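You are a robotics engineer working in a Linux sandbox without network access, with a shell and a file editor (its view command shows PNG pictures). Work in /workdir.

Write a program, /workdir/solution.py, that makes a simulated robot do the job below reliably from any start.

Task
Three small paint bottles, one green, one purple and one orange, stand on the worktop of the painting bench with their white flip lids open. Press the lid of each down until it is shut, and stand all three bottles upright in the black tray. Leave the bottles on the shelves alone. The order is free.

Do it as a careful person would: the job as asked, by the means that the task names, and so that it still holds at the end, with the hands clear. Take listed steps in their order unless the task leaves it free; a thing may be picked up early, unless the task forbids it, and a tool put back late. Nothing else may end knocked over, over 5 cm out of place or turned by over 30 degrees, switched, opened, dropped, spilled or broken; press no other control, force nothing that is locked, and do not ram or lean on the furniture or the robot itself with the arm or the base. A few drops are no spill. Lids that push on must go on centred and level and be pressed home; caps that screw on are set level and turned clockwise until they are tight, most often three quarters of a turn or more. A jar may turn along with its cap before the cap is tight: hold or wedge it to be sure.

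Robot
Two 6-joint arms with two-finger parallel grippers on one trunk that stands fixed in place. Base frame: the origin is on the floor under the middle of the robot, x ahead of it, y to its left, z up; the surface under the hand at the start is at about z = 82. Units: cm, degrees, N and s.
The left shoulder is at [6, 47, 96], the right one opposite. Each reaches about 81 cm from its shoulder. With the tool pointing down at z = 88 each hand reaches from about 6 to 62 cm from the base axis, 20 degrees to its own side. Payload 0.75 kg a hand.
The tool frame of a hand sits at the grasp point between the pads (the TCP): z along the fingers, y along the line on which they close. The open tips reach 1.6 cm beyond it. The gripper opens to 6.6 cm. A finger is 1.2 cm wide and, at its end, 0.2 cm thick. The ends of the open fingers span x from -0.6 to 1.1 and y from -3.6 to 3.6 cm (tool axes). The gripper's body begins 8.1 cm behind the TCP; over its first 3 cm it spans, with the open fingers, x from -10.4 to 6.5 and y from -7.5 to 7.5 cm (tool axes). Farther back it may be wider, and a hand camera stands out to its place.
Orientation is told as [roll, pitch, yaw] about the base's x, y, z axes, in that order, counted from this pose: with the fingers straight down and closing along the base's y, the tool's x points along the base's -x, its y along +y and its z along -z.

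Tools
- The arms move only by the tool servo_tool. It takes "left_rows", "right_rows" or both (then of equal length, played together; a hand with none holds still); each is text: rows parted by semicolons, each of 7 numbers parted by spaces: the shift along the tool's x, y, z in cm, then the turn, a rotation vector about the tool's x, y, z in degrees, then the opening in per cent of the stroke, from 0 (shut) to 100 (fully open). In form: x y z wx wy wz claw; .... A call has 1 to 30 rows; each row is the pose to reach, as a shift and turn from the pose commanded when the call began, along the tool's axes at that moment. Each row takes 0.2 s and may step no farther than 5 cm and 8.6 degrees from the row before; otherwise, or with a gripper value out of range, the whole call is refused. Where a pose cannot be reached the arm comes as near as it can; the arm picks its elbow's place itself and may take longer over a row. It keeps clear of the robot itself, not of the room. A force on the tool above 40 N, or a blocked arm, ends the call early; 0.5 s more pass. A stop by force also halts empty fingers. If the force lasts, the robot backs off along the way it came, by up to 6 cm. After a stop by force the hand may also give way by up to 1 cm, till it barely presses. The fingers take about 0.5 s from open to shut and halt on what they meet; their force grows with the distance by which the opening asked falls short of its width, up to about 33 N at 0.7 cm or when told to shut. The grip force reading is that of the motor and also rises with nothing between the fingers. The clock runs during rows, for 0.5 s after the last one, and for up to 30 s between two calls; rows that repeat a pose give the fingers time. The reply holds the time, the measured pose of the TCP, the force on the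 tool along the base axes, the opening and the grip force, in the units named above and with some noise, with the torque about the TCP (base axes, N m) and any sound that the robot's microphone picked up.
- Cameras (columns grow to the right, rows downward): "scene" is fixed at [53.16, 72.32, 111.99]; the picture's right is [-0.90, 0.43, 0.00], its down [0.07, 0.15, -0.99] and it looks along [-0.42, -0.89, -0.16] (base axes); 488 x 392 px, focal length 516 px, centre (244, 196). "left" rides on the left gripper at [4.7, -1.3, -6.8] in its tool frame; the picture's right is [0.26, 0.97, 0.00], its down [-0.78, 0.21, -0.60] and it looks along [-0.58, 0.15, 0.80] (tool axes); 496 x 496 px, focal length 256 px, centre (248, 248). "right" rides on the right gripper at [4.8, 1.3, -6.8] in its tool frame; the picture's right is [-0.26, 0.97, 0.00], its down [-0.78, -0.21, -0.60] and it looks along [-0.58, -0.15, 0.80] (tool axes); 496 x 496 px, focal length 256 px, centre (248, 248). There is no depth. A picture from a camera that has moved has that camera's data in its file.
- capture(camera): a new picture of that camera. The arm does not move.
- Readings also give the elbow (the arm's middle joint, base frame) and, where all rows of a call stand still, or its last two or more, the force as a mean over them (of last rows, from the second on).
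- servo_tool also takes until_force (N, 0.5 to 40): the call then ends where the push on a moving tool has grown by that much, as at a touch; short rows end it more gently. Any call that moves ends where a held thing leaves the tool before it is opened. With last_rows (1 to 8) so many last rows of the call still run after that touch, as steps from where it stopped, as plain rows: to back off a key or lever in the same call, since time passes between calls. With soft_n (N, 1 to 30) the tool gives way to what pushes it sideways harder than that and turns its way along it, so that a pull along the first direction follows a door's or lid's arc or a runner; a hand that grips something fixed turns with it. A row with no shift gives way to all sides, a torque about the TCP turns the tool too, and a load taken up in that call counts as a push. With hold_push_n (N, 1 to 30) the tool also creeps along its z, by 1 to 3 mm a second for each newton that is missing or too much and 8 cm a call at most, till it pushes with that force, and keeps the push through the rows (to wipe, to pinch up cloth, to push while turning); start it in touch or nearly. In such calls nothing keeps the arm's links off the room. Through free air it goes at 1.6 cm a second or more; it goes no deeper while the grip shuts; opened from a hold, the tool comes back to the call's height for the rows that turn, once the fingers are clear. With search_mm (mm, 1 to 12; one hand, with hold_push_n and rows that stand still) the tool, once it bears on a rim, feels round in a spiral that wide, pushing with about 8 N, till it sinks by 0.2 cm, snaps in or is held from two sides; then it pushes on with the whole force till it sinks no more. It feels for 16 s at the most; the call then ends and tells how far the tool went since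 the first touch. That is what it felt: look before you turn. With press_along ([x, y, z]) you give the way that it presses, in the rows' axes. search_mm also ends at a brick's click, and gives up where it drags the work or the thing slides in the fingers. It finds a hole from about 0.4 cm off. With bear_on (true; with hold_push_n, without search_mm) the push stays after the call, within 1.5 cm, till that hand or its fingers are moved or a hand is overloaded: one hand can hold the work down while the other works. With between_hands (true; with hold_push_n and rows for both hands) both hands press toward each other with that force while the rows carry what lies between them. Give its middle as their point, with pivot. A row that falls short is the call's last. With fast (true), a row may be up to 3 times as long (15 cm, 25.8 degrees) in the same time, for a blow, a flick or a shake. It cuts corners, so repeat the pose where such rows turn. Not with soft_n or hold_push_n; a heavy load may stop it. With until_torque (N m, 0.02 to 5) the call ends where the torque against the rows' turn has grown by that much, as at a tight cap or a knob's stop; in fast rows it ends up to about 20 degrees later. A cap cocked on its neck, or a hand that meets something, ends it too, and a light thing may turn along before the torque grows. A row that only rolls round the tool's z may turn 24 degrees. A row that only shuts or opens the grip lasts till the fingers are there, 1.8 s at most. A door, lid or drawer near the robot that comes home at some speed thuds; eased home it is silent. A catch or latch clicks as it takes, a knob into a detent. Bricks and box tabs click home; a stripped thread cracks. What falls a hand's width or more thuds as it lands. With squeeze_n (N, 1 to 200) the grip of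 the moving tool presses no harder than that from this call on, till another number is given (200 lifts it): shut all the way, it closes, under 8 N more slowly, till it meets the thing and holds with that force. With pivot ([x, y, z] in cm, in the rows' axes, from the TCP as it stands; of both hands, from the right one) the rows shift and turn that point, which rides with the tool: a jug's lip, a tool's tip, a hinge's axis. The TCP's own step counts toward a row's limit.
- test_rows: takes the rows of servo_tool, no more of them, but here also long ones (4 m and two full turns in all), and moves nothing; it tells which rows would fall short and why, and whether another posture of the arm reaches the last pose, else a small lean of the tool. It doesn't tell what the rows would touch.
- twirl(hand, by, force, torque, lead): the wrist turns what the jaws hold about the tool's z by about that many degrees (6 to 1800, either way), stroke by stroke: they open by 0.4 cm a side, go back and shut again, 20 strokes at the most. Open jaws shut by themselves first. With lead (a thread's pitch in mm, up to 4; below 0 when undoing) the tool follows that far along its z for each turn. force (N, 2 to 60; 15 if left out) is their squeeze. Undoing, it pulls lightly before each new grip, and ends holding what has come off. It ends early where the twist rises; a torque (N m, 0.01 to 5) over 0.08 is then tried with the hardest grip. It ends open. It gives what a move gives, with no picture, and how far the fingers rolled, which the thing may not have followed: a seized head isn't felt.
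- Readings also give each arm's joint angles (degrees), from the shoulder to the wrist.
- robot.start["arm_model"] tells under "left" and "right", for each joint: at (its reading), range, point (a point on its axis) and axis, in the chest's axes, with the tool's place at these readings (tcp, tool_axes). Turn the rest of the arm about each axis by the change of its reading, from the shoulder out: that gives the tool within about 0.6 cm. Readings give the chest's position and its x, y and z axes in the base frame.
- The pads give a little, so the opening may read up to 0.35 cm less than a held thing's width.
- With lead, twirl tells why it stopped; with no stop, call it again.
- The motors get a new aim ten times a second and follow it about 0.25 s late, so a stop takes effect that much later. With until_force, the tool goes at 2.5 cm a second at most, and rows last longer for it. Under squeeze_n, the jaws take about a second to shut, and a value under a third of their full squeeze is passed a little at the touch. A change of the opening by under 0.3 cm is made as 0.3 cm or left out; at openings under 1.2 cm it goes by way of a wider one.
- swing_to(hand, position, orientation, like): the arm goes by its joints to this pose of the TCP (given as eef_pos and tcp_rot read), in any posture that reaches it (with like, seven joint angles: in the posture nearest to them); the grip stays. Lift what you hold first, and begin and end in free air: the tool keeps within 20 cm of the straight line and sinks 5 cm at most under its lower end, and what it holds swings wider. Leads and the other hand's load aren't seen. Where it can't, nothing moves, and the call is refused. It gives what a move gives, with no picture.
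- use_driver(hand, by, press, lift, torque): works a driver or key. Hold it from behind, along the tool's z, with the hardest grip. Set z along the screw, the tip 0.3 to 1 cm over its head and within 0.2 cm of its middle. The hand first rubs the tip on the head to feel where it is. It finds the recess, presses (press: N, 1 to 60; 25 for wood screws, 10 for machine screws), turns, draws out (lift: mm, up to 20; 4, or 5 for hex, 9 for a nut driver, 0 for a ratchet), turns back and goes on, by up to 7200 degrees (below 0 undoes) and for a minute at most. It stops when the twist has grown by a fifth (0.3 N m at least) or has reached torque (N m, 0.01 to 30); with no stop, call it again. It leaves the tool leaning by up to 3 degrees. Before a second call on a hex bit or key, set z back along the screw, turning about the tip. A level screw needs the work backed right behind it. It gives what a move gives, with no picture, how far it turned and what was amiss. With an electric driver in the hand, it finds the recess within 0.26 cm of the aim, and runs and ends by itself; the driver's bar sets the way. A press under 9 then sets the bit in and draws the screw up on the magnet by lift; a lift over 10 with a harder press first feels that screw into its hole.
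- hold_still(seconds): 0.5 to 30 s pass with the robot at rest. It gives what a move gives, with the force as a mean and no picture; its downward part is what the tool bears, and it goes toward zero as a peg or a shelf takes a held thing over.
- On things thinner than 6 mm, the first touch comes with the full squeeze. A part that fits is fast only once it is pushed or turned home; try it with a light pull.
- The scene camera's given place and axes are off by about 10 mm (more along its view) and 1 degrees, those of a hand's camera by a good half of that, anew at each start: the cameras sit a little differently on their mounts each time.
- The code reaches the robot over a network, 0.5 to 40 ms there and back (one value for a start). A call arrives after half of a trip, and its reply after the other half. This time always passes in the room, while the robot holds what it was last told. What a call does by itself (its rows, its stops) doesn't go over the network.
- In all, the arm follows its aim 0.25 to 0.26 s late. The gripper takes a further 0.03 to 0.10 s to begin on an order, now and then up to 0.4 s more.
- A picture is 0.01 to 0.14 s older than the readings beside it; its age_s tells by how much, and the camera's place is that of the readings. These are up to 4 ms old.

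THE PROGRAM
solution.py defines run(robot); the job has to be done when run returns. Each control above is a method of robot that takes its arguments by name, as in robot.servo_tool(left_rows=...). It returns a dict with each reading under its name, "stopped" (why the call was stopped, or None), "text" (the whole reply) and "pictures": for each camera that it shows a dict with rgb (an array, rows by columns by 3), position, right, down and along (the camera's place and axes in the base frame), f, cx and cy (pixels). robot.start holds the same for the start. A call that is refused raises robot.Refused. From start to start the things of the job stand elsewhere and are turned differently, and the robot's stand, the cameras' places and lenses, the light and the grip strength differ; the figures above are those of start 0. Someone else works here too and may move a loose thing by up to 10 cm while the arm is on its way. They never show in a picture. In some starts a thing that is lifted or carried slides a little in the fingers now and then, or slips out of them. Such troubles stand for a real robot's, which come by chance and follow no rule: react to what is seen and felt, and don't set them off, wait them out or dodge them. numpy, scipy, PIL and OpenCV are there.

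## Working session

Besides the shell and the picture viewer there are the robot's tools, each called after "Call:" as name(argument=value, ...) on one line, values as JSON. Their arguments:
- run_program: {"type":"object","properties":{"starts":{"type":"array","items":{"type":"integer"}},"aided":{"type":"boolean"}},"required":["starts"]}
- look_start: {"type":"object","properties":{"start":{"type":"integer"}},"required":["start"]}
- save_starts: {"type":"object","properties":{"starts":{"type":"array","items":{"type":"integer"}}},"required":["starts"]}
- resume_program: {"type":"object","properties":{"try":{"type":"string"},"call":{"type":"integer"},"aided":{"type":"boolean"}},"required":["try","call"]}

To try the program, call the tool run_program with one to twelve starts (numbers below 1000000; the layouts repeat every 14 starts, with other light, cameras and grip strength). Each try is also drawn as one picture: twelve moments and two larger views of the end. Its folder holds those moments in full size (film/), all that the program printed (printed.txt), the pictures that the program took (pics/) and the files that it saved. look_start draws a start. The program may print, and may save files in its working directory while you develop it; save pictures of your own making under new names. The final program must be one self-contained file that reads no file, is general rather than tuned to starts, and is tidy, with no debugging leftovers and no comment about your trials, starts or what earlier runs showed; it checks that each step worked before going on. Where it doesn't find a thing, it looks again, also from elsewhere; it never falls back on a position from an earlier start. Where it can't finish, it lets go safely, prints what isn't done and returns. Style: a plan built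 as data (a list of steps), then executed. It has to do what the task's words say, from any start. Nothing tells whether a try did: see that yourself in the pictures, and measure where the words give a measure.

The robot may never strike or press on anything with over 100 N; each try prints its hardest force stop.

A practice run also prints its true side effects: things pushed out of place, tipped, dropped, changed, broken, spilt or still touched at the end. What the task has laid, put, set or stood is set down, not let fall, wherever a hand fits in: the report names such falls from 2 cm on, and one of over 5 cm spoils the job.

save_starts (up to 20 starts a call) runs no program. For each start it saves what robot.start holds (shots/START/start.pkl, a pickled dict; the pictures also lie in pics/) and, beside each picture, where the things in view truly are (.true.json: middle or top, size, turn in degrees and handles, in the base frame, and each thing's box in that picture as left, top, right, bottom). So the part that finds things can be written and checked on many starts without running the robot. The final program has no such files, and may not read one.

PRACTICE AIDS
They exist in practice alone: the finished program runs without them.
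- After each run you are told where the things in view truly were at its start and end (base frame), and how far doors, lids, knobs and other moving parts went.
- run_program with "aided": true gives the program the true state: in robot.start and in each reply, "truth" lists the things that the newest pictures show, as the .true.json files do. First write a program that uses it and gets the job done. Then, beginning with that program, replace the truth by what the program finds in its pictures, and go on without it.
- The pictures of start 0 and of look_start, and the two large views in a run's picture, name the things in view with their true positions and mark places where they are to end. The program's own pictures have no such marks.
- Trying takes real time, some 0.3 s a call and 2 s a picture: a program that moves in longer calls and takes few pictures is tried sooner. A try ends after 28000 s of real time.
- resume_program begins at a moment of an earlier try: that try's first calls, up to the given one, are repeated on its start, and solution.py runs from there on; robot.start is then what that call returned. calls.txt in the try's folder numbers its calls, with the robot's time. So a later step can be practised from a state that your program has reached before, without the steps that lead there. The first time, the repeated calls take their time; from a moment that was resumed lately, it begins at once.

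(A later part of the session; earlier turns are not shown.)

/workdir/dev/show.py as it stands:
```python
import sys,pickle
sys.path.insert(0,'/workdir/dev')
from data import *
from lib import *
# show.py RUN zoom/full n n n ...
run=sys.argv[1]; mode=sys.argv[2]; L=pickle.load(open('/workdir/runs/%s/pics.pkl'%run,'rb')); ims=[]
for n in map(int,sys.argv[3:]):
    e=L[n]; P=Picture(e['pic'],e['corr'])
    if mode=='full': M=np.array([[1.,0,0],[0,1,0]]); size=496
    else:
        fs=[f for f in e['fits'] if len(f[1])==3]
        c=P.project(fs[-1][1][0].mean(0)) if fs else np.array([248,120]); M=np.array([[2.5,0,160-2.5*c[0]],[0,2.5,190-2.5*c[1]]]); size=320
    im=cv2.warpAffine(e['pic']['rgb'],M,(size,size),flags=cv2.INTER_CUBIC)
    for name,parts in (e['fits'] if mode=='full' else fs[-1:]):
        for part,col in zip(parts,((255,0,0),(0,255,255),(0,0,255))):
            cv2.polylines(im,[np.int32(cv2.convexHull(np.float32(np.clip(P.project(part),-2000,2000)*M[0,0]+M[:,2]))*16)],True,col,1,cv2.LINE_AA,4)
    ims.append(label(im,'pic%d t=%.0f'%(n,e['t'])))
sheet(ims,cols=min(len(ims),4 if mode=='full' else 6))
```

```bash
cd /workdir/runs; grep -v 'fit_tray.*None\|1.2 -> None' 007_start0/log.txt | cut -c1-200 | head -220
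```

```text
  10.4    calibrate left -> True 0.1s
  14.3    calibrate right -> True 0.1s
  14.3 >> search  {'green', 'tray', 'orange', 'purple'}
  16.8    best_bottle pic4 1.2 -> <green [40.1 13.3 91.3] h-47 lid100 tilt3 s0.80 m14> 0.2s
  16.8    best_bottle pic4 1.2 -> <orange [33.3 27.5 91.5] h-5 lid100 tilt3 s0.84 m15> 0.2s
  22.4    best_bottle pic5 1.2 -> <green [36.9 13.6 90.9] h-51 lid100 tilt1 s0.84 m13> 0.3s
  22.4    best_bottle pic5 1.2 -> <purple [ 37.8 -33.2  91.3] h92 lid100 tilt3 s0.91 m16> 0.2s
  22.4    fit_tray pic5 <tray [37.5 -9.  82. ] 90 s0.00> 0.7 -> <tray [37.8 -8.7 81.7] 92 s0.94> 0.0s
  22.4 >> shut_lid  green
  22.4 >> inspect  green
  29.9    best_bottle pic6 1.2 -> <green [38.8 13.3 91.3] h-47 lid99 tilt2 s0.87 m14> 0.2s
  29.9    best_bottle pic6 3.0 -> <green [38.8 13.3 91.3] h-47 lid96 tilt2 s0.88 m15> 0.8s
  29.9 >> fold  <green [38.8 13.3 91.3] h-47 lid96 tilt0>
  29.9    plan_fold  <green [38.8 13.3 91.3] h-47 lid96 tilt0> -> (left [ 0 10 15] 54.3) 0.1s
  34.3    best_bottle pic7 3.0 -> <green [38.8 13.2 91.1] h-46 lid100 tilt3 s0.94 m13> 0.1s
  36.5       . l [40.09 11.11 95.24] [15.6, 9.7, -45.6] w 4.79 f [16.7, -22.4, 3.4]  lid 100.0 btl [38.3, 13.9, 86.5] tilt 0 h -48.0 
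  37.4       . l [39.92 11.02 95.17] [15.0, 9.9, -46.0] w 4.79 f [-14.3, 19.6, -4.5]  lid 100.0 btl [38.3, 13.9, 86.5] tilt 0 h -48.0 
  37.4    best_bottle pic8 1.5 -> <green [38.7 13.2 91.1] h-47 lid99 tilt3 s0.86 m12> 0.1s
  38.9       . l [39.95 11.54 93.19] [15.0, 10.2, -46.3] w 4.79 f [16.1, -21.4, 0.9]  lid 100.0 btl [38.3, 13.9, 86.5] tilt 0 h -48.0 
  41.4       . l [40.03 11.69 93.24] [15.1, 9.8, -46.4] w 2.38 f [3.5, -3.8, -0.4]  lid 101.2 btl [38.5, 13.9, 86.6] tilt 2 h -48.0 
  45.3       . l [38.32 13.12 93.5 ] [13.8, -45.2, -45.9] w 2.38 f [7.6, -10.9, -0.3]  lid 44.4 btl [38.7, 14.5, 86.6] tilt 0 h -45.0 
  46.8       . l [38.28 13.24 93.39] [14.5, -45.1, -46.6] w 4.76 f [5.6, -9.3, -1.7]  lid 44.4 btl [38.7, 14.5, 86.5] tilt 0 h -45.0 
  48.5       . l [34.73 15.1  96.98] [14.2, -45.1, -46.5] w 4.76 f [8.8, -11.7, -4.3]  lid 44.4 btl [38.7, 14.5, 86.5] tilt 0 h -45.0 
  48.5 >> inspect  green
  51.5    best_bottle pic9 1.2 -> <green [39.1 13.9 91.4] h-44 lid45 tilt2 s0.95 m11> 0.2s
  51.5    best_bottle pic9 3.0 -> <green [39.1 14.  91.4] h-44 lid46 tilt2 s0.94 m11> 0.9s
  51.5 >> press  <green [39.1 14.  91.4] h-44 lid46 tilt0>
  51.5    plan_press  <green [39.1 14.  91.4] h-44 lid46 tilt0> -> (left R(yaw-135 lean0)) 0.0s
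  57.1       . l [39.86 13.55 98.73] [0.3, 0.3, -134.6] w 6.56 f [-11.6, 12.7, -5.9]  lid 44.4 btl [38.7, 14.5, 86.5] tilt 0 h -45.0 
  57.1    best_bottle pic10 3.0 -> <green [38.6 13.9 91.1] h-47 lid44 tilt1 s0.94 m7> 0.1s
  59.2       . l [39.18 13.5  97.46] [0.2, 0.1, -134.7] w 3.03 f [10.6, -10.2, -1.2]  lid 44.4 btl [38.7, 14.5, 86.5] tilt 0 h -45.0 
  60.5       . l [39.04 13.49 95.25] [0.0, 0.0, -135.0] w 0.0 f [1.9, -0.6, 5.0]  lid 44.4 btl [38.7, 14.5, 86.5] tilt 0 h -45.0 
  61.4       . l [38.98 13.55 95.36] [-0.3, 0.0, -135.0] w 0.0 f [-5.0, 6.2, -6.4]  lid 44.4 btl [38.7, 14.5, 86.5] tilt 0 h -45.0 
  64.3       . l [38.4  14.33 93.62] [0.5, 0.0, -134.7] w 0.0 f [9.7, -10.4, 11.2]  lid -0.0 btl [38.7, 14.5, 86.6] tilt 0 h -45.0 heard: click 
  65.8       . l [38.3  14.51 95.79] [-0.3, 0.1, -134.8] w 0.0 f [-0.1, -1.7, -8.2]  lid -0.0 btl [38.7, 14.5, 86.5] tilt 0 h -45.0 
  65.8 >> inspect  green
  69.6    best_bottle pic11 1.2 -> <green [39.1 14.  91.3] h2 lid-0 tilt2 s0.93 m8> 0.2s
  69.6    best_bottle pic11 3.0 -> <green [39.1 14.  91.4] h4 lid-1 tilt3 s0.93 m8> 0.9s
  69.6 >> shut_lid  orange
  69.6 >> inspect  orange
  73.6    best_bottle pic12 1.2 -> <green [40.3 13.5 91.1] h128 lid100 tilt2 s0.85 m7> 0.2s
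  73.6    best_bottle pic12 1.2 -> <orange [33.  27.3 91.3] h-6 lid99 tilt2 s0.88 m13> 0.2s
  73.6    best_bottle pic12 3.0 -> <orange [33.  27.4 91.4] h-5 lid96 tilt2 s0.91 m14> 0.8s
  73.6 >> fold  <orange [33.  27.4 91.4] h-5 lid96 tilt0>
  73.6    plan_fold  <orange [33.  27.4 91.4] h-5 lid96 tilt0> -> (left [ 0 25  0] 54.2) 0.1s
  77.9    best_bottle pic13 3.0 -> <orange [33.  27.8 90.7] h-5 lid95 tilt2 s0.95 m10> 0.1s
  79.9       . l [36.09 27.49 94.47] [0.0, 25.2, -4.8] w 4.76 f [16.1, -7.5, 0.0]  lid 100.0 btl [32.4, 27.7, 86.5] tilt 0 h -6.0 
  80.8       . l [36.13 27.58 94.55] [0.1, 25.1, -4.4] w 4.76 f [11.8, -7.0, -3.2]  lid 100.0 btl [32.4, 27.7, 86.5] tilt 0 h -6.0 
  80.8    best_bottle pic14 1.5 -> <orange [32.8 27.7 90.6] h-5 lid100 tilt3 s0.96 m12> 0.1s
  82.3       . l [35.14 27.51 92.58] [0.0, 25.1, -5.2] w 4.76 f [15.5, -7.3, -1.1]  lid 100.0 btl [32.4, 27.7, 86.5] tilt 0 h -6.0 
  83.3       . l [35.13 27.54 92.7 ] [0.1, 25.2, -5.2] w 4.76 f [0.5, 0.3, -8.5]  lid 100.0 btl [32.4, 27.7, 86.5] tilt 0 h -6.0 
  85.8       . l [35.16 27.53 92.8 ] [0.1, 25.0, -5.5] w 2.45 f [5.9, -3.4, 0.3]  lid 100.6 btl [32.5, 27.8, 86.6] tilt 1 h -7.0 
  89.7       . l [33.04 27.39 93.28] [-0.6, -30.1, -5.1] w 2.45 f [7.5, -8.7, 6.2]  lid 22.3 btl [32.6, 28.0, 86.6] tilt 3 h -6.0 
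  92.2       . l [33.08 27.39 93.35] [-0.4, -30.3, -5.3] w 4.76 f [0.4, 0.8, 1.6]  lid 22.6 btl [32.5, 27.9, 86.5] tilt 0 h -6.0 
  94.0       . l [30.42 27.66 97.71] [-0.6, -30.2, -5.3] w 4.76 f [3.1, -1.1, -9.1]  lid 22.6 btl [32.5, 27.9, 86.5] tilt 0 h -6.0 
  94.0 >> inspect  orange
  96.9    best_bottle pic15 1.2 -> <green [40.2 13.6 91.1] h128 lid100 tilt2 s0.86 m7> 0.2s
  96.9    best_bottle pic15 1.2 -> <orange [33.2 27.6 91.6] h-2 lid1 tilt1 s0.85 m7> 0.2s
  96.9    best_bottle pic15 3.0 -> <orange [33.1 27.6 91.3] h-12 lid25 tilt3 s0.94 m9> 0.6s
  96.9 >> press  <orange [33.1 27.6 91.3] h-12 lid25 tilt0>
  96.9    plan_press  <orange [33.1 27.6 91.3] h-12 lid25 tilt0> -> (left R(yaw-96 lean0)) 0.0s
 101.1       . l [33.19 27.67 98.36] [0.2, 0.1, -95.2] w 6.56 f [-8.8, 7.5, -4.3]  lid 22.6 btl [32.5, 27.9, 86.5] tilt 0 h -6.0 
 101.1    best_bottle pic16 3.0 -> <orange [32.8 27.6 91.4] h-15 lid21 tilt4 s0.87 m6> 0.1s
 103.0       . l [32.58 27.49 97.  ] [-0.1, 0.3, -95.7] w 3.37 f [1.5, 0.6, 3.4]  lid 22.6 btl [32.5, 27.9, 86.5] tilt 0 h -6.0 
 104.3       . l [32.77 27.69 95.26] [-0.2, 0.1, -95.4] w 0.2 f [-2.3, 2.1, 3.3]  lid 22.6 btl [32.5, 27.9, 86.5] tilt 0 h -6.0 
 106.4       . l [32.36 27.78 93.63] [0.2, 0.1, -95.3] w 0.0 f [-0.5, 1.0, 5.5]  lid 0.1 btl [32.5, 27.9, 86.5] tilt 0 h -6.0 heard: click 
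 107.9       . l [32.32 27.78 95.82] [-0.5, 0.5, -95.2] w 0.0 f [1.5, -1.0, -8.3]  lid -0.0 btl [32.5, 27.9, 86.5] tilt 0 h -6.0 
 107.9 >> inspect  orange
 110.8    best_bottle pic17 1.2 -> <green [40.2 13.7 91.1] h128 lid100 tilt2 s0.86 m8> 0.3s
 110.8    best_bottle pic17 1.2 -> <orange [33.1 27.6 91.3] h-3 lid-0 tilt2 s0.92 m8> 0.2s
 110.8    best_bottle pic17 3.0 -> <orange [33.2 27.5 91.1] h151 lid26 tilt2 s0.89 m8> 0.8s
 110.8 >> press  <orange [33.2 27.5 91.1] h151 lid26 tilt0>
 110.8    plan_press  <orange [33.2 27.5 91.1] h151 lid26 tilt0> -> (left R(yaw-111 lean0)) 0.0s
 116.0       . l [33.18 27.55 97.88] [-0.5, 0.3, -110.6] w 6.6 f [-8.8, 7.3, -4.2]  lid -0.0 btl [32.5, 27.9, 86.5] tilt 0 h -6.0 
 116.0    best_bottle pic18 3.0 -> <orange [32.8 27.6 91.3] h137 lid7 tilt3 s0.67 m3> 0.2s
 118.0       . l [33.03 27.16 96.6 ] [-0.2, 0.1, -110.7] w 3.4 f [2.2, -0.3, 5.8]  lid -0.0 btl [32.5, 27.9, 86.5] tilt 0 h -6.0 
 119.3       . l [33.05 27.2  94.81] [0.1, 0.1, -110.7] w 0.37 f [-0.4, -1.5, 6.7]  lid -0.0 btl [32.5, 27.9, 86.5] tilt 0 h -6.0 
 120.8       . l [33.17 27.19 93.62] [-0.1, -0.2, -110.8] w 0.0 f [2.2, 1.2, 8.8]  lid -0.0 btl [32.5, 27.9, 86.6] tilt 0 h -6.0 
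 121.7       . l [33.39 27.05 93.59] [1.0, 0.2, -110.7] w 0.0 f [7.5, -4.6, 17.6]  lid -0.0 btl [32.7, 27.8, 86.6] tilt 2 h -6.0 
 122.6       . l [33.52 27.03 93.6 ] [1.4, -0.4, -110.7] w 0.0 f [4.6, -4.1, 23.9]  lid -0.0 btl [32.7, 27.8, 86.6] tilt 3 h -6.0 
 123.5       . l [33.78 26.9  93.6 ] [2.5, -0.2, -110.7] w 0.0 f [10.1, -4.1, 30.8]  lid -0.0 btl [32.8, 27.7, 86.6] tilt 4 h -6.0 
 125.0       . l [33.13 27.12 94.73] [-0.7, 0.2, -110.5] w 0.0 f [0.9, 0.0, -8.0]  lid -0.0 btl [32.5, 27.9, 86.5] tilt 0 h -6.0 
 125.0 >> inspect  orange
 128.4    best_bottle pic19 1.2 -> <green [40.1 13.7 91.1] h129 lid100 tilt2 s0.88 m8> 0.3s
 128.4    best_bottle pic19 1.2 -> <orange [33.1 27.6 91.3] h0 lid-0 tilt2 s0.92 m7> 0.2s
 128.4    best_bottle pic19 3.0 -> <orange [33.2 27.5 91.1] h148 lid26 tilt2 s0.91 m8> 0.9s
 128.4 >> press  <orange [33.2 27.5 91.1] h148 lid26 tilt0>
 128.4    plan_press  <orange [33.2 27.5 91.1] h148 lid26 tilt0> -> (left R(yaw-126 lean0)) 0.0s
 134.1       . l [32.89 27.47 97.22] [-1.4, -0.1, -125.9] w 6.6 f [-1.5, 2.4, 4.4]  lid -0.0 btl [32.5, 27.9, 86.5] tilt 0 h -6.0 
 134.1    best_bottle pic20 3.0 -> <orange [32.7 27.6 91.3] h136 lid8 tilt3 s0.62 m3> 0.2s
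 136.1       . l [32.83 27.35 96.5 ] [-0.4, -0.1, -125.8] w 3.23 f [7.8, -4.9, -3.7]  lid -0.0 btl [32.5, 27.9, 86.5] tilt 0 h -6.0 
 137.4       . l [32.97 27.36 94.54] [-0.6, 0.1, -125.4] w 0.41 f [0.9, -2.4, 6.5]  lid -0.0 btl [32.5, 27.9, 86.5] tilt 0 h -6.0 
 138.3       . l [33.01 27.32 94.77] [0.0, -0.2, -125.6] w 0.0 f [2.4, -2.8, -5.7]  lid -0.0 btl [32.5, 27.9, 86.5] tilt 0 h -6.0 
 139.8       . l [33.18 27.18 93.62] [0.4, -0.1, -125.6] w 0.0 f [2.2, -1.4, 11.9]  lid -0.0 btl [32.6, 27.9, 86.6] tilt 1 h -6.0 
 140.8       . l [33.37 27.1  93.6 ] [1.1, 0.0, -125.6] w 0.0 f [6.4, -3.3, 20.0]  lid -0.0 btl [32.7, 27.8, 86.6] tilt 2 h -6.0 
 141.7       . l [33.54 26.99 93.6 ] [1.7, 0.1, -125.6] w 0.0 f [7.8, -2.2, 25.5]  lid -0.0 btl [32.7, 27.8, 86.6] tilt 3 h -6.0 
 142.6       . l [33.69 26.85 93.59] [2.4, 0.1, -125.6] w 0.0 f [5.7, -1.7, 29.9]  lid -0.0 btl [32.8, 27.7, 86.6] tilt 4 h -6.0 
 144.1       . l [32.91 27.15 94.51] [-1.0, -0.3, -125.8] w 0.0 f [2.3, 0.2, -9.5]  lid -0.0 btl [32.5, 27.9, 86.5] tilt 0 h -6.0 
 144.1 >> inspect  orange
 147.8    best_bottle pic21 1.2 -> <green [39.9 13.9 91.3] h-1 lid-0 tilt4 s0.90 m10> 0.2s
 147.8    best_bottle pic21 1.2 -> <orange [33.1 27.5 91.3] h1 lid0 tilt2 s0.92 m7> 0.2s
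 147.8    best_bottle pic21 3.0 -> <orange [33.1 27.6 91.4] h0 lid-0 tilt2 s0.92 m7> 0.8s
 147.8 >> shut_lid  purple
 147.8 >> inspect  purple
 154.2    best_bottle pic22 1.2 -> <purple [ 37.3 -33.5  91.2] h93 lid100 tilt1 s0.84 m13> 0.2s
 154.2    best_bottle pic22 3.0 -> <purple [ 37.3 -33.5  91.2] h93 lid99 tilt1 s0.84 m14> 0.8s
 154.2 >> fold  <purple [ 37.3 -33.5  91.2] h93 lid99 tilt0>
 154.2    plan_fold  <purple [ 37.3 -33.5  91.2] h93 lid99 tilt0> -> (right [ 0 30  0] 57.3) 0.1s
 159.4       . r [ 37.05 -28.    98.92] [0.1, 30.4, 93.2] w 4.79 f [-11.7, -12.1, -3.7]  lid 100.0 btl [36.9, -33.4, 86.5] tilt 0 h 91.0 
 159.4    best_bottle pic23 3.0 -> <purple [ 37.1 -32.9  91.1] h93 lid100 tilt1 s0.93 m9> 0.1s
 160.7       . r [ 36.85 -27.27  98.78] [-0.1, 30.5, 93.2] w 4.79 f [-7.7, -7.9, -0.4]  lid 100.0 btl [36.9, -33.4, 86.5] tilt 0 h 91.0 
 160.7    best_bottle pic24 3.0 -> <purple [ 37.1 -32.9  91.1] h93 lid99 tilt1 s0.94 m8> 0.1s
 162.8       . r [ 36.92 -29.44  94.87] [-0.2, 29.9, 93.5] w 4.79 f [12.1, 12.5, -0.2]  lid 100.0 btl [36.9, -33.4, 86.5] tilt 0 h 91.0 
 162.8    best_bottle pic25 1.5 -> <purple [ 37.1 -32.8  91. ] h93 lid100 tilt2 s0.94 m11> 0.1s
 164.2       . r [ 37.08 -30.53  93.19] [-0.1, 30.1, 93.0] w 4.79 f [2.2, 1.9, 6.3]  lid 100.0 btl [36.9, -33.4, 86.5] tilt 0 h 91.0 
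 165.1       . r [ 36.96 -30.46  93.03] [0.0, 30.1, 93.1] w 4.79 f [1.7, 1.3, 6.5]  lid 100.0 btl [36.9, -33.4, 86.5] tilt 0 h 91.0 
 167.7       . r [ 36.79 -30.39  92.74] [0.3, 30.1, 93.5] w 2.45 f [4.6, 4.4, 6.5]  lid 99.9 btl [36.8, -33.4, 86.6] tilt 1 h 92.0 
 171.8       . r [ 36.96 -32.34  93.1 ] [-0.4, -27.4, 93.2] w 2.45 f [1.4, 1.8, 11.4]  lid 43.2 btl [37.0, -33.3, 86.6] tilt 2 h 91.0 
 173.3       . r [ 36.74 -32.47  92.7 ] [0.3, -27.2, 93.0] w 4.76 f [0.2, 0.5, 5.3]  lid 43.0 btl [36.9, -33.4, 86.5] tilt 0 h 91.0 
 175.0       . r [ 36.82 -34.82  97.11] [0.3, -27.1, 92.7] w 4.76 f [0.8, 0.8, -9.6]  lid 43.0 btl [36.9, -33.4, 86.5] tilt 0 h 91.0 
 175.0 >> inspect  purple
 179.0    best_bottle pic26 1.2 -> <purple [ 37.3 -33.4  91.3] h90 lid44 tilt2 s0.91 m10> 0.2s
 179.0    best_bottle pic26 3.0 -> <purple [ 37.3 -33.4  91.3] h90 lid43 tilt2 s0.90 m10> 0.7s
 179.0 >> press  <purple [ 37.3 -33.4  91.3] h90 lid43 tilt0>
 179.0    plan_press  <purple [ 37.3 -33.4  91.3] h90 lid43 tilt0> -> (right R(yaw9 lean0)) 0.0s
 182.6       . r [ 37.26 -32.78  98.61] [-0.2, 0.1, 8.6] w 6.56 f [-9.7, -5.4, -3.4]  lid 43.0 btl [36.9, -33.4, 86.5] tilt 0 h 91.0 
 182.6    best_bottle pic27 3.0 -> <purple [ 37.3 -33.5  91. ] h84 lid42 tilt1 s0.92 m8> 0.2s
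 184.5       . r [ 37.53 -32.89  97.31] [0.2, 0.0, 8.6] w 3.37 f [3.2, 0.4, 5.8]  lid 43.0 btl [36.9, -33.4, 86.5] tilt 0 h 91.0 
 185.9       . r [ 37.29 -32.9   95.43] [-0.1, 0.0, 8.6] w 0.24 f [2.1, 1.2, 7.2]  lid 43.0 btl [36.9, -33.4, 86.5] tilt 0 h 91.0 
 188.9       . r [ 37.4  -34.09  93.5 ] [0.4, -0.5, 8.4] w 0.0 f [2.9, 2.0, 15.8]  lid -0.0 btl [36.9, -33.4, 86.5] tilt 0 h 91.0 heard: click 
 190.4       . r [ 37.15 -34.18  95.46] [0.0, 1.1, 8.5] w 0.0 f [-0.1, -0.4, -10.0]  lid -0.0 btl [36.9, -33.4, 86.5] tilt 0 h 91.0 
 190.4 >> inspect  purple
 192.7    best_bottle pic28 1.2 -> <purple [ 37.1 -33.4  91.4] h-154 lid45 tilt2 s0.77 m7> 0.2s
 192.7    best_bottle pic28 3.0 -> <purple [ 37.1 -33.4  91.4] h-153 lid42 tilt2 s0.77 m7> 0.9s
 192.7 >> press  <purple [ 37.1 -33.4  91.4] h-153 lid42 tilt0>
 192.7    plan_press  <purple [ 37.1 -33.4  91.4] h-153 lid42 tilt0> -> (right R(yaw-66 lean0)) 0.0s
 198.1       . r [ 36.68 -33.69  98.31] [-0.4, -0.3, -66.3] w 6.6 f [-11.0, -6.5, -4.9]  lid -0.0 btl [36.9, -33.4, 86.5] tilt 0 h 91.0 
 198.1    best_bottle pic29 3.0 -> None 0.2s
 198.1 !! press the lid is not ready to be pressed
 198.1 !! shut_lid the lid is not ready to be pressed
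 198.1 >> recover 
 198.1 >> shut_lid  purple
 198.1 >> inspect  purple
 202.2    best_bottle pic30 1.2 -> <purple [ 37.2 -33.4  91.4] h-155 lid45 tilt2 s0.76 m7> 0.2s
 202.2    best_bottle pic30 3.0 -> <purple [ 37.1 -33.4  91.4] h-156 lid43 tilt2 s0.76 m7> 0.7s
 202.2 >> press  <purple [ 37.1 -33.4  91.4] h-156 lid43 tilt0>
 202.2    plan_press  <purple [ 37.1 -33.4  91.4] h-156 lid43 tilt0> -> (right R(yaw-66 lean0)) 0.0s
 207.2       . r [ 36.55 -33.69  98.35] [-0.4, 0.0, -66.1] w 6.6 f [-11.1, -5.5, -5.5]  lid -0.0 btl [36.9, -33.4, 86.5] tilt 0 h 91.0 
 207.2    best_bottle pic31 3.0 -> None 0.2s
 207.2 !! press the lid is not ready to be pressed
 207.2 !! shut_lid the lid is not ready to be pressed
 207.2 >> recover 
 207.2 >> shut_lid  purple
 207.2 >> inspect  purple
 211.2    best_bottle pic32 1.2 -> <purple [ 37.2 -33.4  91.4] h-155 lid44 tilt2 s0.78 m7> 0.2s
 211.2    best_bottle pic32 3.0 -> <purple [ 37.1 -33.4  91.4] h-156 lid43 tilt2 s0.77 m7> 0.8s
 211.2 >> press  <purple [ 37.1 -33.4  91.4] h-156 lid43 tilt0>
 211.2    plan_press  <purple [ 37.1 -33.4  91.4] h-156 lid43 tilt0> -> (right R(yaw-66 lean0)) 0.0s
 216.3       . r [ 36.6  -33.71  98.31] [-0.7, -0.3, -66.4] w 6.6 f [-12.8, -5.9, -6.0]  lid -0.0 btl [36.9, -33.4, 86.5] tilt 0 h 91.0 
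 216.3    best_bottle pic33 3.0 -> None 0.2s
 216.3 !! press the lid is not ready to be pressed
 216.3 !! shut_lid the lid is not ready to be pressed
 216.3 >> recover 
 216.3 >> stand_in_tray  green
 216.3 >> inspect  green
 223.6    best_bottle pic34 1.2 -> <green [39.1 13.9 91.3] h-0 lid-0 tilt2 s0.93 m8> 0.2s
 223.6    best_bottle pic34 3.0 -> <green [39.1 13.9 91.3] h-1 lid-2 tilt2 s0.93 m8> 0.8s
 223.6 >> carry  <green [39.1 13.9 91.3] h-1 lid-2 tilt0>
 223.6    plan_carry  <green [39.1 13.9 91.3] h-1 lid-2 tilt0> -> (left R(yaw-45 lean20) 20) 0.2s
 227.2       . l [36.88 15.84 95.3 ] [-0.3, -19.3, -44.9] w 5.1 f [1.8, 0.2, 7.1]  lid -0.0 btl [38.7, 14.5, 86.5] tilt 0 h -45.0 
 227.2    best_bottle pic35 3.0 -> <green [39.  13.9 91.4] h-2 lid1 tilt3 s0.94 m8> 0.0s
 230.2       . l [38.91 13.72 88.26] [-0.6, -20.0, -44.8] w 5.1 f [-9.5, 8.5, 2.1]  lid -0.0 btl [38.7, 14.5, 86.5] tilt 0 h -45.0 
 231.1       . l [38.86 13.84 88.02] [-0.4, -20.2, -44.8] w 5.1 f [1.6, -0.3, 1.8]  lid -0.0 btl [38.7, 14.5, 86.5] tilt 0 h -45.0 
 232.0       . l [38.86 13.84 88.11] [-0.4, -19.8, -44.8] w 5.1 f [-9.0, 8.3, -0.6]  lid -0.0 btl [38.7, 14.5, 86.5] tilt 0 h -45.0 
 234.1       . l [38.92 13.79 88.19] [-0.4, -19.9, -44.9] w 3.09 f [-4.9, 3.3, 0.1]  lid -0.0 btl [38.8, 14.6, 86.6] tilt 0 h -46.0 
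 235.8       . l [38.94 13.86 92.6 ] [-0.2, -20.1, -45.0] w 3.09 f [1.4, -0.5, -10.3]  lid -0.0 btl [38.8, 14.6, 90.9] tilt 0 h -46.0 
 235.8    held  left pic36 <green [-1.1  0.1 -3. ] h136 lid1 tilt160> -> <green [39.  14.  95.8] h-2 lid1 tilt0> 0.0s
 235.8    plan_drop  left green 20 -> ([37.8 -8.7 82.4] R(yaw-60 lean20)) 0.0s
 240.1       . l [37.61 -8.89 92.61] [0.1, -20.1, -60.8] w 3.09 f [-13.0, 25.3, -4.5]  lid -0.0 btl [37.7, -8.1, 90.9] tilt 0 h -62.0 
 240.1    held  left pic37 <green [-1.1  0.1 -3. ] h136 lid1 tilt160> -> <green [37.7 -8.8 95.8] h-18 lid1 tilt1> 0.0s
 240.1    fit_tray pic37 <tray [37.8 -8.7 82. ] 92 s0.00> 0.2 -> <tray [38.  -9.5 82.3] 92 s0.64> 0.0s
 241.6       . l [37.88 -8.69 89.81] [0.1, -20.5, -60.3] w 3.09 f [15.3, -26.9, 0.8]  lid -0.0 btl [38.0, -7.9, 88.1] tilt 1 h -62.0 
 242.9       . l [37.88 -8.68 89.51] [0.0, -20.5, -59.9] w 3.09 f [5.3, -9.3, 1.2]  lid -0.0 btl [38.0, -7.8, 87.8] tilt 1 h -61.0 stopped in row 1 (left hand): the force on the tool changed by as muc
 244.4       . l [37.87 -8.67 89.49] [0.0, -20.5, -59.9] w 5.2 f [7.6, -12.0, 2.1]  lid -0.0 btl [38.0, -7.9, 86.9] tilt 0 h -61.0 
 246.5       . l [36.48 -6.18 96.71] [0.0, -20.0, -59.9] w 5.2 f [11.3, -18.9, -0.2]  lid -0.0 btl [38.0, -7.9, 86.9] tilt 0 h -61.0 
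 246.5 >> inspect  green
 255.2    best_bottle pic38 1.2 -> <green [38.3 -7.6 91.7] h3 lid0 tilt2 s0.73 m6> 0.2s
 255.2    fit_tray pic38 <tray [38.5 -8.5 82. ] 90 s0.00> 0.7 -> <tray [38.4 -8.7 82.1] 92 s0.93> 0.0s
 255.2    best_bottle pic38 3.0 -> <green [38.2 -7.6 91.8] h3 lid-1 tilt2 s0.71 m5> 0.8s
 255.2 >> stand_in_tray  orange
 255.2 >> inspect  orange
 263.0    best_bottle pic39 1.2 -> <orange [33.1 27.5 91.3] h-1 lid-0 tilt2 s0.93 m8> 0.2s
 263.0    best_bottle pic39 3.0 -> <orange [33.2 27.5 91. ] h147 lid24 tilt2 s0.91 m8> 0.8s
 263.0 >> carry  <orange [33.2 27.5 91. ] h147 lid24 tilt0>
 263.0    plan_carry  <orange [33.2 27.5 91. ] h147 lid24 tilt0> -> (left R(yaw-36 lean10) 10) 0.1s
 266.3       . l [32.   28.17 95.4 ] [0.1, -9.9, -35.9] w 5.1 f [1.0, 1.3, 6.0]  lid -0.0 btl [32.5, 27.9, 86.5] tilt 0 h -6.0 
 266.3    best_bottle pic40 3.0 -> <orange [33.1 27.5 90.9] h154 lid16 tilt3 s0.92 m7> 0.1s
 269.0       . l [33.14 27.54 87.78] [0.1, -9.8, -35.6] w 5.1 f [1.4, -1.3, 7.9]  lid -0.0 btl [32.5, 27.9, 86.5] tilt 0 h -6.0 
 270.9       . l [33.15 27.57 87.64] [0.1, -10.0, -35.6] w 3.09 f [-3.8, 1.3, 3.5]  lid -0.0 btl [32.8, 28.2, 86.5] tilt 0 h -6.0 
 273.0       . l [33.16 27.69 91.89] [0.2, -10.3, -35.8] w 2.45 f [4.2, -1.5, 1.5]  lid -0.0 btl [32.7, 28.2, 86.6] tilt 1 h -7.0 stopped in row 6 (left hand): the held thing left the tool; the comman
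 273.0 !! carry the left arm was stopped: stopped in row 6 (left hand): the held thing left the tool; the commanded pose is now the measured one
 273.0 !! stand_in_tray the left arm was stopped: stopped in row 6 (left hand): the held thing left the tool; the commanded pose is now the measured one
 273.0 >> recover 
 274.9       . l [33.16 27.71 91.88] [0.3, -10.3, -35.7] w 5.17 f [2.1, -0.5, 1.2]  lid -0.0 btl [32.7, 28.3, 86.5] tilt 0 h -7.0 
 276.6       . l [32.19 28.14 97.56] [0.2, -10.2, -35.7] w 5.17 f [2.5, -0.3, -9.4]  lid -0.0 btl [32.7, 28.3, 86.5] tilt 0 h -7.0 
 276.6 >> stand_in_tray  orange
 276.6 >> inspect  orange
 277.9    best_bottle pic41 1.2 -> <orange [33.3 28.  91.3] h1 lid-0 tilt2 s0.93 m8> 0.2s
 277.9    best_bottle pic41 3.0 -> <orange [33.3 28.  91.4] h1 lid-1 tilt2 s0.93 m8> 0.7s
 277.9 >> carry  <orange [33.3 28.  91.4] h1 lid-1 tilt0>
 277.9    plan_carry  <orange [33.3 28.  91.4] h1 lid-1 tilt0> -> (left R(yaw-35 lean10) 10) 0.1s
 281.0       . l [32.18 28.73 95.97] [-0.1, -9.8, -34.5] w 5.1 f [1.1, 0.9, 6.9]  lid -0.0 btl [32.7, 28.3, 86.5] tilt 0 h -7.0 
 281.0    best_bottle pic42 3.0 -> <orange [33.3 27.9 91.2] h1 lid-1 tilt2 s0.93 m7> 0.0s
 283.8       . l [33.1 27.9 88.1] [-0.1, -10.0, -34.9] w 5.1 f [1.6, 0.5, 6.7]  lid -0.0 btl [32.7, 28.3, 86.5] tilt 0 h -7.0 
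 284.7       . l [33.32 27.86 88.02] [0.0, -10.0, -34.9] w 5.1 f [-10.2, 5.3, 2.3]  lid -0.0 btl [32.7, 28.3, 86.5] tilt 0 h -7.0 
 286.6       . l [33.51 27.89 88.08] [-0.1, -10.4, -34.6] w 3.09 f [-8.6, 5.9, 0.2]  lid -0.0 btl [33.0, 28.5, 86.6] tilt 0 h -6.0 
 288.3       . l [33.5  27.89 92.16] [-0.1, -10.2, -34.5] w 3.09 f [1.4, -1.4, -10.8]  lid -0.0 btl [33.0, 28.4, 90.6] tilt 0 h -7.0 
 288.3    held  left pic43 <orange [-0.4 -0.1 -3.1] h144 lid-1 tilt170> -> <orange [33.3 27.9 95.3] h1 lid-1 tilt0> 0.0s
 288.3    plan_drop  left orange 10 -> ([38.1 -2.4 82.4] R(yaw-87 lean10)) 0.0s
 293.4       . l [38.23 -2.49 92.48] [0.2, -10.3, -86.7] w 3.09 f [-16.3, 24.1, -5.2]  lid -0.0 btl [38.0, -7.9, 86.9] tilt 0 h -61.0 lid -0.0 btl [38.4, -1.5, 91.0] tilt 1 h -60.0 
```

View /workdir/runs/007_start0/film.png

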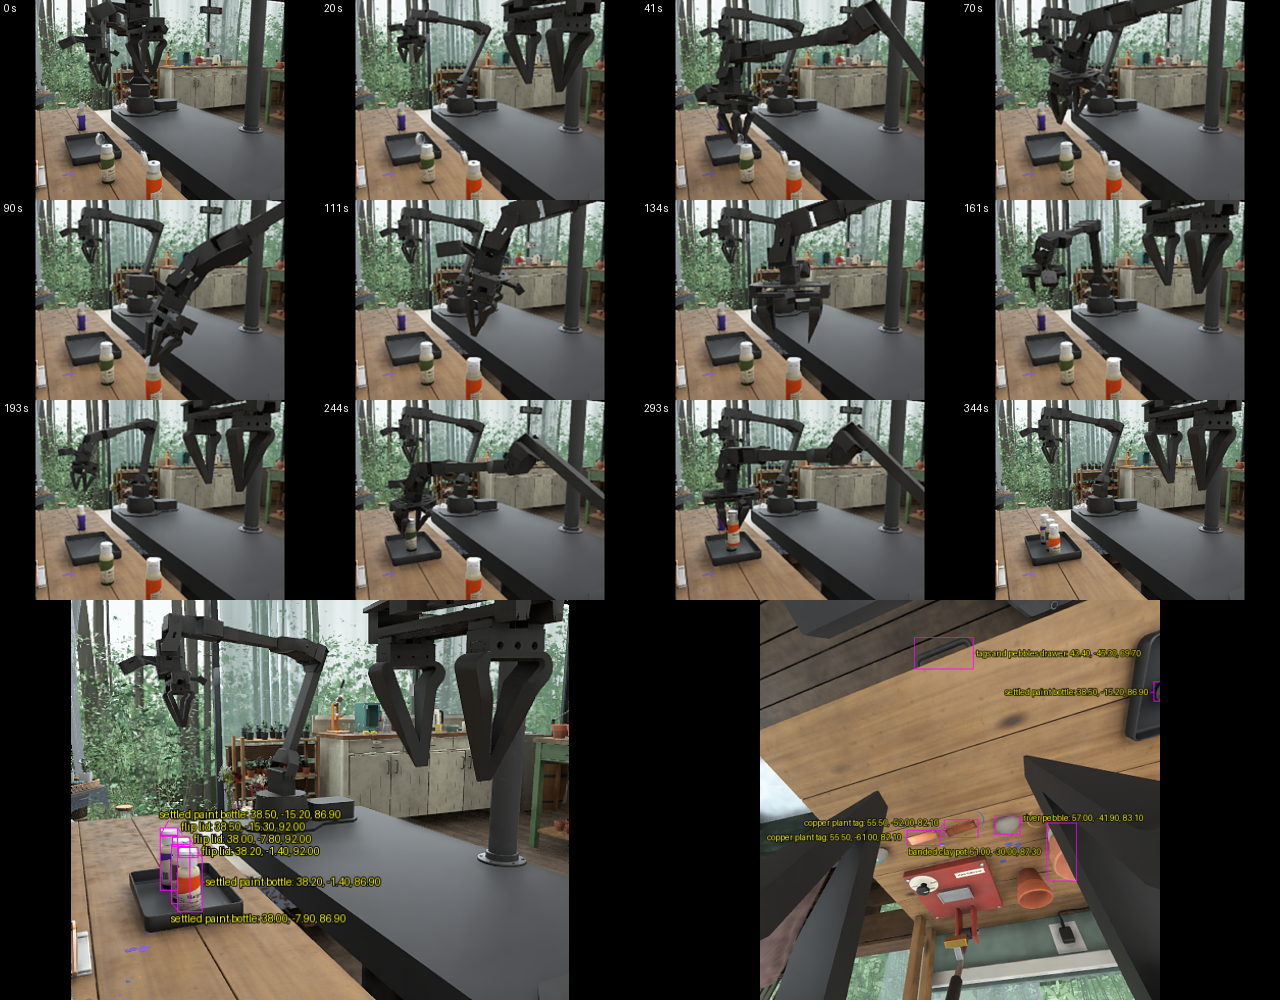

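```bash
cd /workdir/runs; grep -v 'fit_tray.*None\|1.2 -> ' 007_start4/log.txt | cut -c1-190 | grep -A16 '>> fold' | head -80; cat 007_start4/printed.txt | tail -20
```

```text
  34.0 >> fold  <green [43.4  5.8 91.1] h105 lid98 tilt0>
  34.0    plan_fold  <green [43.4  5.8 91.1] h105 lid98 tilt0> -> (left [ 0 40  0] 42.0) 0.2s
  44.0       . l [41.71 12.49 98.66] [-0.8, 40.1, 105.2] w 4.79 f [14.8, -10.8, -0.1]  lid 100.0 btl [43.3, 6.0, 86.5] tilt 0 h 106.0 lid 100.0 btl [36.9, 13.5, 86.5] tilt 0 h 76.0 
  44.0    best_bottle pic8 3.0 -> <green [43.3  6.4 91.1] h106 lid99 tilt1 s0.93 m7> 0.1s
  45.5       . l [41.31 12.9  98.56] [-0.4, 40.1, 106.0] w 4.79 f [15.4, -9.4, 0.2]  lid 100.0 lid 100.0 btl [36.9, 13.5, 86.5] tilt 0 h 76.0 
  45.5    best_bottle pic9 3.0 -> <green [43.3  6.4 91. ] h106 lid99 tilt1 s0.94 m8> 0.0s
  47.7       . l [42.1  10.17 94.82] [-0.3, 40.4, 106.2] w 4.79 f [-11.6, 9.4, 1.4]  lid 100.0 btl [43.3, 6.0, 86.5] tilt 0 h 106.0 btl [36.9, 13.5, 86.5] tilt 0 h 76.0 
  48.7       . l [42.22 10.1  94.63] [0.2, 40.1, 106.4] w 4.79 f [-12.4, 7.0, -0.3]  lid 100.0 btl [43.3, 6.0, 86.5] tilt 0 h 106.0 btl [36.9, 13.5, 86.5] tilt 0 h 76.0 
  48.7    best_bottle pic10 1.5 -> <green [43.3  6.3 90.8] h106 lid98 tilt0 s0.95 m8> 0.1s
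  50.2       . l [42.58  8.64 92.82] [0.3, 40.2, 106.4] w 4.79 f [-11.1, 10.3, 0.4]  lid 100.0 btl [43.3, 6.0, 86.5] tilt 0 h 106.0 
  52.6       . l [42.63  8.51 92.9 ] [0.0, 40.2, 106.5] w 2.45 f [-9.5, 7.6, -0.1]  lid 100.1 btl [43.3, 6.0, 86.6] tilt 0 h 106.0 
  56.0       . l [43.21  6.8  93.32] [-0.1, -1.4, 106.3] w 2.45 f [-18.2, 22.4, -1.6]  lid 59.1 btl [43.5, 5.6, 86.6] tilt 1 h 106.0 
  58.8       . l [43.2   6.81 93.33] [0.0, -1.5, 106.3] w 4.74 f [-2.4, 3.1, -1.7]  lid 59.0 btl [43.5, 5.7, 86.5] tilt 0 h 106.0 
  60.5       . l [43.3   6.49 98.4 ] [0.2, -1.4, 106.2] w 4.74 f [-21.6, 24.4, -9.0]  lid 59.0 btl [43.5, 5.7, 86.5] tilt 0 h 106.0 
  60.5 >> inspect  green
  66.9    best_bottle pic11 3.0 -> <green [43.7  5.4 91. ] h102 lid52 tilt3 s0.90 m8> 0.9s
  66.9 >> press  <green [43.7  5.4 91. ] h102 lid52 tilt0>
--
 107.9 >> fold  <orange [37.1 13.2 91. ] h75 lid102 tilt0>
 107.9    plan_fold  <orange [37.1 13.2 91. ] h75 lid102 tilt0> -> (left [ 0 30  0] 59.8) 0.1s
 114.6       . l [37.74 18.03 98.38] [-13.0, 18.7, 42.1] w 4.79 f [-1.8, -0.7, 3.1]  lid 100.0 btl [36.9, 13.5, 86.5] tilt 0 h 76.0 
 117.0       . l [38.54 18.75 98.32] [0.8, 29.3, 74.9] w 4.79 f [-15.0, 6.0, -4.0]  lid 100.0 btl [36.9, 13.5, 86.5] tilt 0 h 76.0 
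 117.0    best_bottle pic17 3.0 -> <orange [37.  13.8 91.2] h77 lid99 tilt0 s0.94 m9> 0.1s
 119.2       . l [37.91 17.07 95.02] [-0.5, 30.0, 76.5] w 4.79 f [3.4, -0.7, 6.1]  lid 100.0 btl [36.9, 13.5, 86.5] tilt 0 h 76.0 
 119.2    best_bottle pic18 1.5 -> <orange [37.1 13.8 91.1] h77 lid98 tilt0 s0.95 m11> 0.1s
 120.7       . l [37.64 16.11 93.26] [-0.5, 29.7, 76.4] w 4.79 f [2.9, -0.4, 7.3]  lid 100.0 btl [36.9, 13.5, 86.5] tilt 0 h 76.0 
 123.3       . l [37.53 15.99 93.14] [-0.1, 30.1, 76.7] w 2.45 f [-0.9, 0.6, 4.7]  lid 100.5 btl [36.9, 13.4, 86.6] tilt 0 h 76.0 
 127.7       . l [37.14 13.63 93.22] [-0.3, -29.3, 76.8] w 2.45 f [-11.9, 18.6, 3.8]  lid 40.7 btl [37.1, 13.2, 86.6] tilt 0 h 77.0 
 130.0       . l [37.13 13.63 93.21] [-0.3, -29.4, 76.8] w 4.74 f [4.2, -5.3, 1.1]  lid 40.5 btl [37.0, 13.1, 86.5] tilt 0 h 77.0 
 131.8       . l [36.6  11.12 97.51] [0.1, -29.1, 76.2] w 4.74 f [-13.4, 22.6, -6.0]  lid 40.5 btl [37.0, 13.1, 86.5] tilt 0 h 77.0 
 131.8 >> inspect  orange
 136.8    best_bottle pic19 3.0 -> <orange [37.2 12.9 91.1] h74 lid39 tilt1 s0.83 m8> 0.9s
 136.8 >> press  <orange [37.2 12.9 91.1] h74 lid39 tilt0>
 136.8    plan_press  <orange [37.2 12.9 91.1] h74 lid39 tilt0> -> (left R(yaw-18 lean0)) 0.0s
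 140.9       . l [37.28 13.28 98.15] [0.3, 0.4, -17.4] w 6.54 f [-12.9, 15.2, -6.2]  lid 40.5 btl [37.0, 13.1, 86.5] tilt 0 h 77.0 
--
 159.9 >> fold  <purple [ 50.2 -39.7  91.1] h-86 lid103 tilt0>
 159.9    plan_fold  <purple [ 50.2 -39.7  91.1] h-86 lid103 tilt0> -> (right [ 0 30  0] 60.9) 0.1s
 166.4       . r [ 50.24 -45.12  98.5 ] [2.3, 28.0, -81.5] w 4.79 f [-18.7, 3.2, -4.7]  lid 100.0 btl [49.9, -40.0, 86.5] tilt 0 h -83.0 
 167.6       . r [ 50.53 -45.49  98.54] [-0.6, 29.8, -86.3] w 4.79 f [-11.4, 2.7, -2.2]  lid 100.0 btl [49.9, -40.0, 86.5] tilt 0 h -83.0 
 167.6    best_bottle pic23 3.0 -> <purple [ 50.3 -40.2  91.5] h-88 lid100 tilt4 s0.94 m10> 0.1s
 169.5       . r [ 50.35 -43.57  95.39] [0.3, 29.6, -88.1] w 4.79 f [18.1, -4.3, 0.5]  lid 100.0 btl [49.9, -40.0, 86.5] tilt 0 h -83.0 
 169.5    best_bottle pic24 1.5 -> <purple [ 50.2 -40.4  91.4] h-88 lid103 tilt1 s0.95 m11> 0.1s
 171.0       . r [ 50.3  -42.79  93.61] [0.4, 29.8, -88.1] w 4.79 f [4.7, -1.7, 5.5]  lid 100.0 btl [49.9, -40.0, 86.5] tilt 0 h -83.0 
 172.0       . r [ 50.16 -42.94  93.48] [-0.2, 30.0, -88.4] w 4.79 f [-16.6, 3.8, -1.6]  lid 100.0 btl [49.9, -40.0, 86.5] tilt 0 h -83.0 
 174.3       . r [ 50.19 -42.92  93.5 ] [-0.4, 30.3, -88.5] w 2.45 f [-15.5, 2.9, -0.2]  lid 100.4 btl [49.7, -40.1, 86.6] tilt 1 h -84.0 
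 178.7       . r [ 49.96 -40.35  93.33] [-0.5, -30.0, -87.9] w 2.45 f [-17.4, -8.0, -1.3]  lid 54.2 btl [50.3, -41.0, 86.8] tilt 14 h -83.0 
 180.2       . r [ 50.01 -40.33  93.29] [-0.5, -30.1, -87.9] w 4.74 f [-15.9, -7.3, -2.3]  lid 54.1 btl [50.4, -42.1, 86.5] tilt 0 h -83.0 
 182.0       . r [ 49.81 -37.8   97.73] [-0.6, -29.8, -87.4] w 4.74 f [-3.3, -3.4, -8.8]  lid 54.1 btl [50.4, -42.1, 86.5] tilt 0 h -83.0 
 182.0 >> inspect  purple
 186.6    best_bottle pic25 3.0 -> <purple [ 50.5 -41.5  91.3] h-85 lid54 tilt5 s0.93 m12> 0.8s
 186.6 >> press  <purple [ 50.5 -41.5  91.3] h-85 lid54 tilt0>
 186.6    plan_press  <purple [ 50.5 -41.5  91.3] h-85 lid54 tilt0> -> (right R(yaw7 lean0)) 0.0s
--
 201.2 >> fold  <purple [ 51.1 -41.2  90.9] h-161 lid60 tilt0>
 201.2    plan_fold  <purple [ 51.1 -41.2  90.9] h-161 lid60 tilt0> -> (right [180  10   0] 17.8) 0.1s
 204.4    best_bottle pic28 3.0 -> <purple [ 50.7 -41.6  91.5] h-179 lid57 tilt4 s0.60 m4> 0.1s
 206.3       . r [ 49.35 -41.57  95.62] [-0.1, -9.9, 1.6] w 4.78 f [4.8, 0.2, 5.7]  lid -0.0 btl [50.4, -42.1, 86.5] tilt 0 h -83.0 
 207.3       . r [ 49.27 -41.66  95.9 ] [-0.1, -10.3, 1.3] w 4.78 f [9.7, 1.9, -3.7]  lid -0.0 btl [50.4, -42.1, 86.5] tilt 0 h -83.0 
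 208.2       . r [ 49.23 -41.7   95.71] [-0.1, -9.9, 1.3] w 4.78 f [-12.0, -1.0, -2.6]  lid -0.0 btl [50.4, -42.1, 86.5] tilt 0 h -83.0 
 208.2    best_bottle pic29 1.5 -> <purple [ 50.6 -42.   91.2] h166 lid56 tilt4 s0.61 m4> 0.1s
 209.7       . r [ 49.52 -41.74  93.48] [0.1, -10.1, -14.3] w 4.78 f [4.4, -1.4, 6.5]  lid -0.0 btl [50.4, -42.1, 86.5] tilt 0 h -83.0 
 212.7       . r [ 49.44 -41.66  93.37] [-0.2, -10.1, -14.4] w 0.0 f [1.7, 0.1, 5.0]  lid -0.0 btl [51.3, -42.5, 86.5] tilt 0 h -115.0 
 214.4       . r [ 49.42 -41.66  93.33] [-0.2, -10.0, -14.4] w 4.81 f [-1.1, -1.5, 3.0]  lid -0.0 btl [51.3, -42.5, 86.5] tilt 0 h -115.0 
 216.2       . r [ 48.46 -41.34  98.49] [-0.3, -10.2, -14.4] w 4.81 f [-1.5, -0.3, -9.8]  lid -0.0 btl [51.3, -42.5, 86.5] tilt 0 h -115.0 
 216.2 >> inspect  purple
 218.3    best_bottle pic30 3.0 -> None 0.8s
 218.3 >> search  (purple)
 224.8    best_bottle pic32 3.0 -> <purple [ 51.4 -41.8  91.6] h-2 lid-0 tilt5 s0.73 m5> 0.7s
 224.8 >> stand_in_tray  green
 224.8 >> inspect  green
stand_in_tray green: the green bottle's lid is not as it was
stand_in_tray green: the green bottle's lid is not as it was
stand_in_tray green: the green bottle's lid is not as it was
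stand_in_tray orange: the orange bottle's lid is not as it was
stand_in_tray orange: the orange bottle's lid is not as it was
stand_in_tray purple: the purple bottle is not where it was
```

```bash
cd /workdir/dev; python show.py 007_start0 full 35 36 37 38 43 44 45 46
```

```text
(no output)
```

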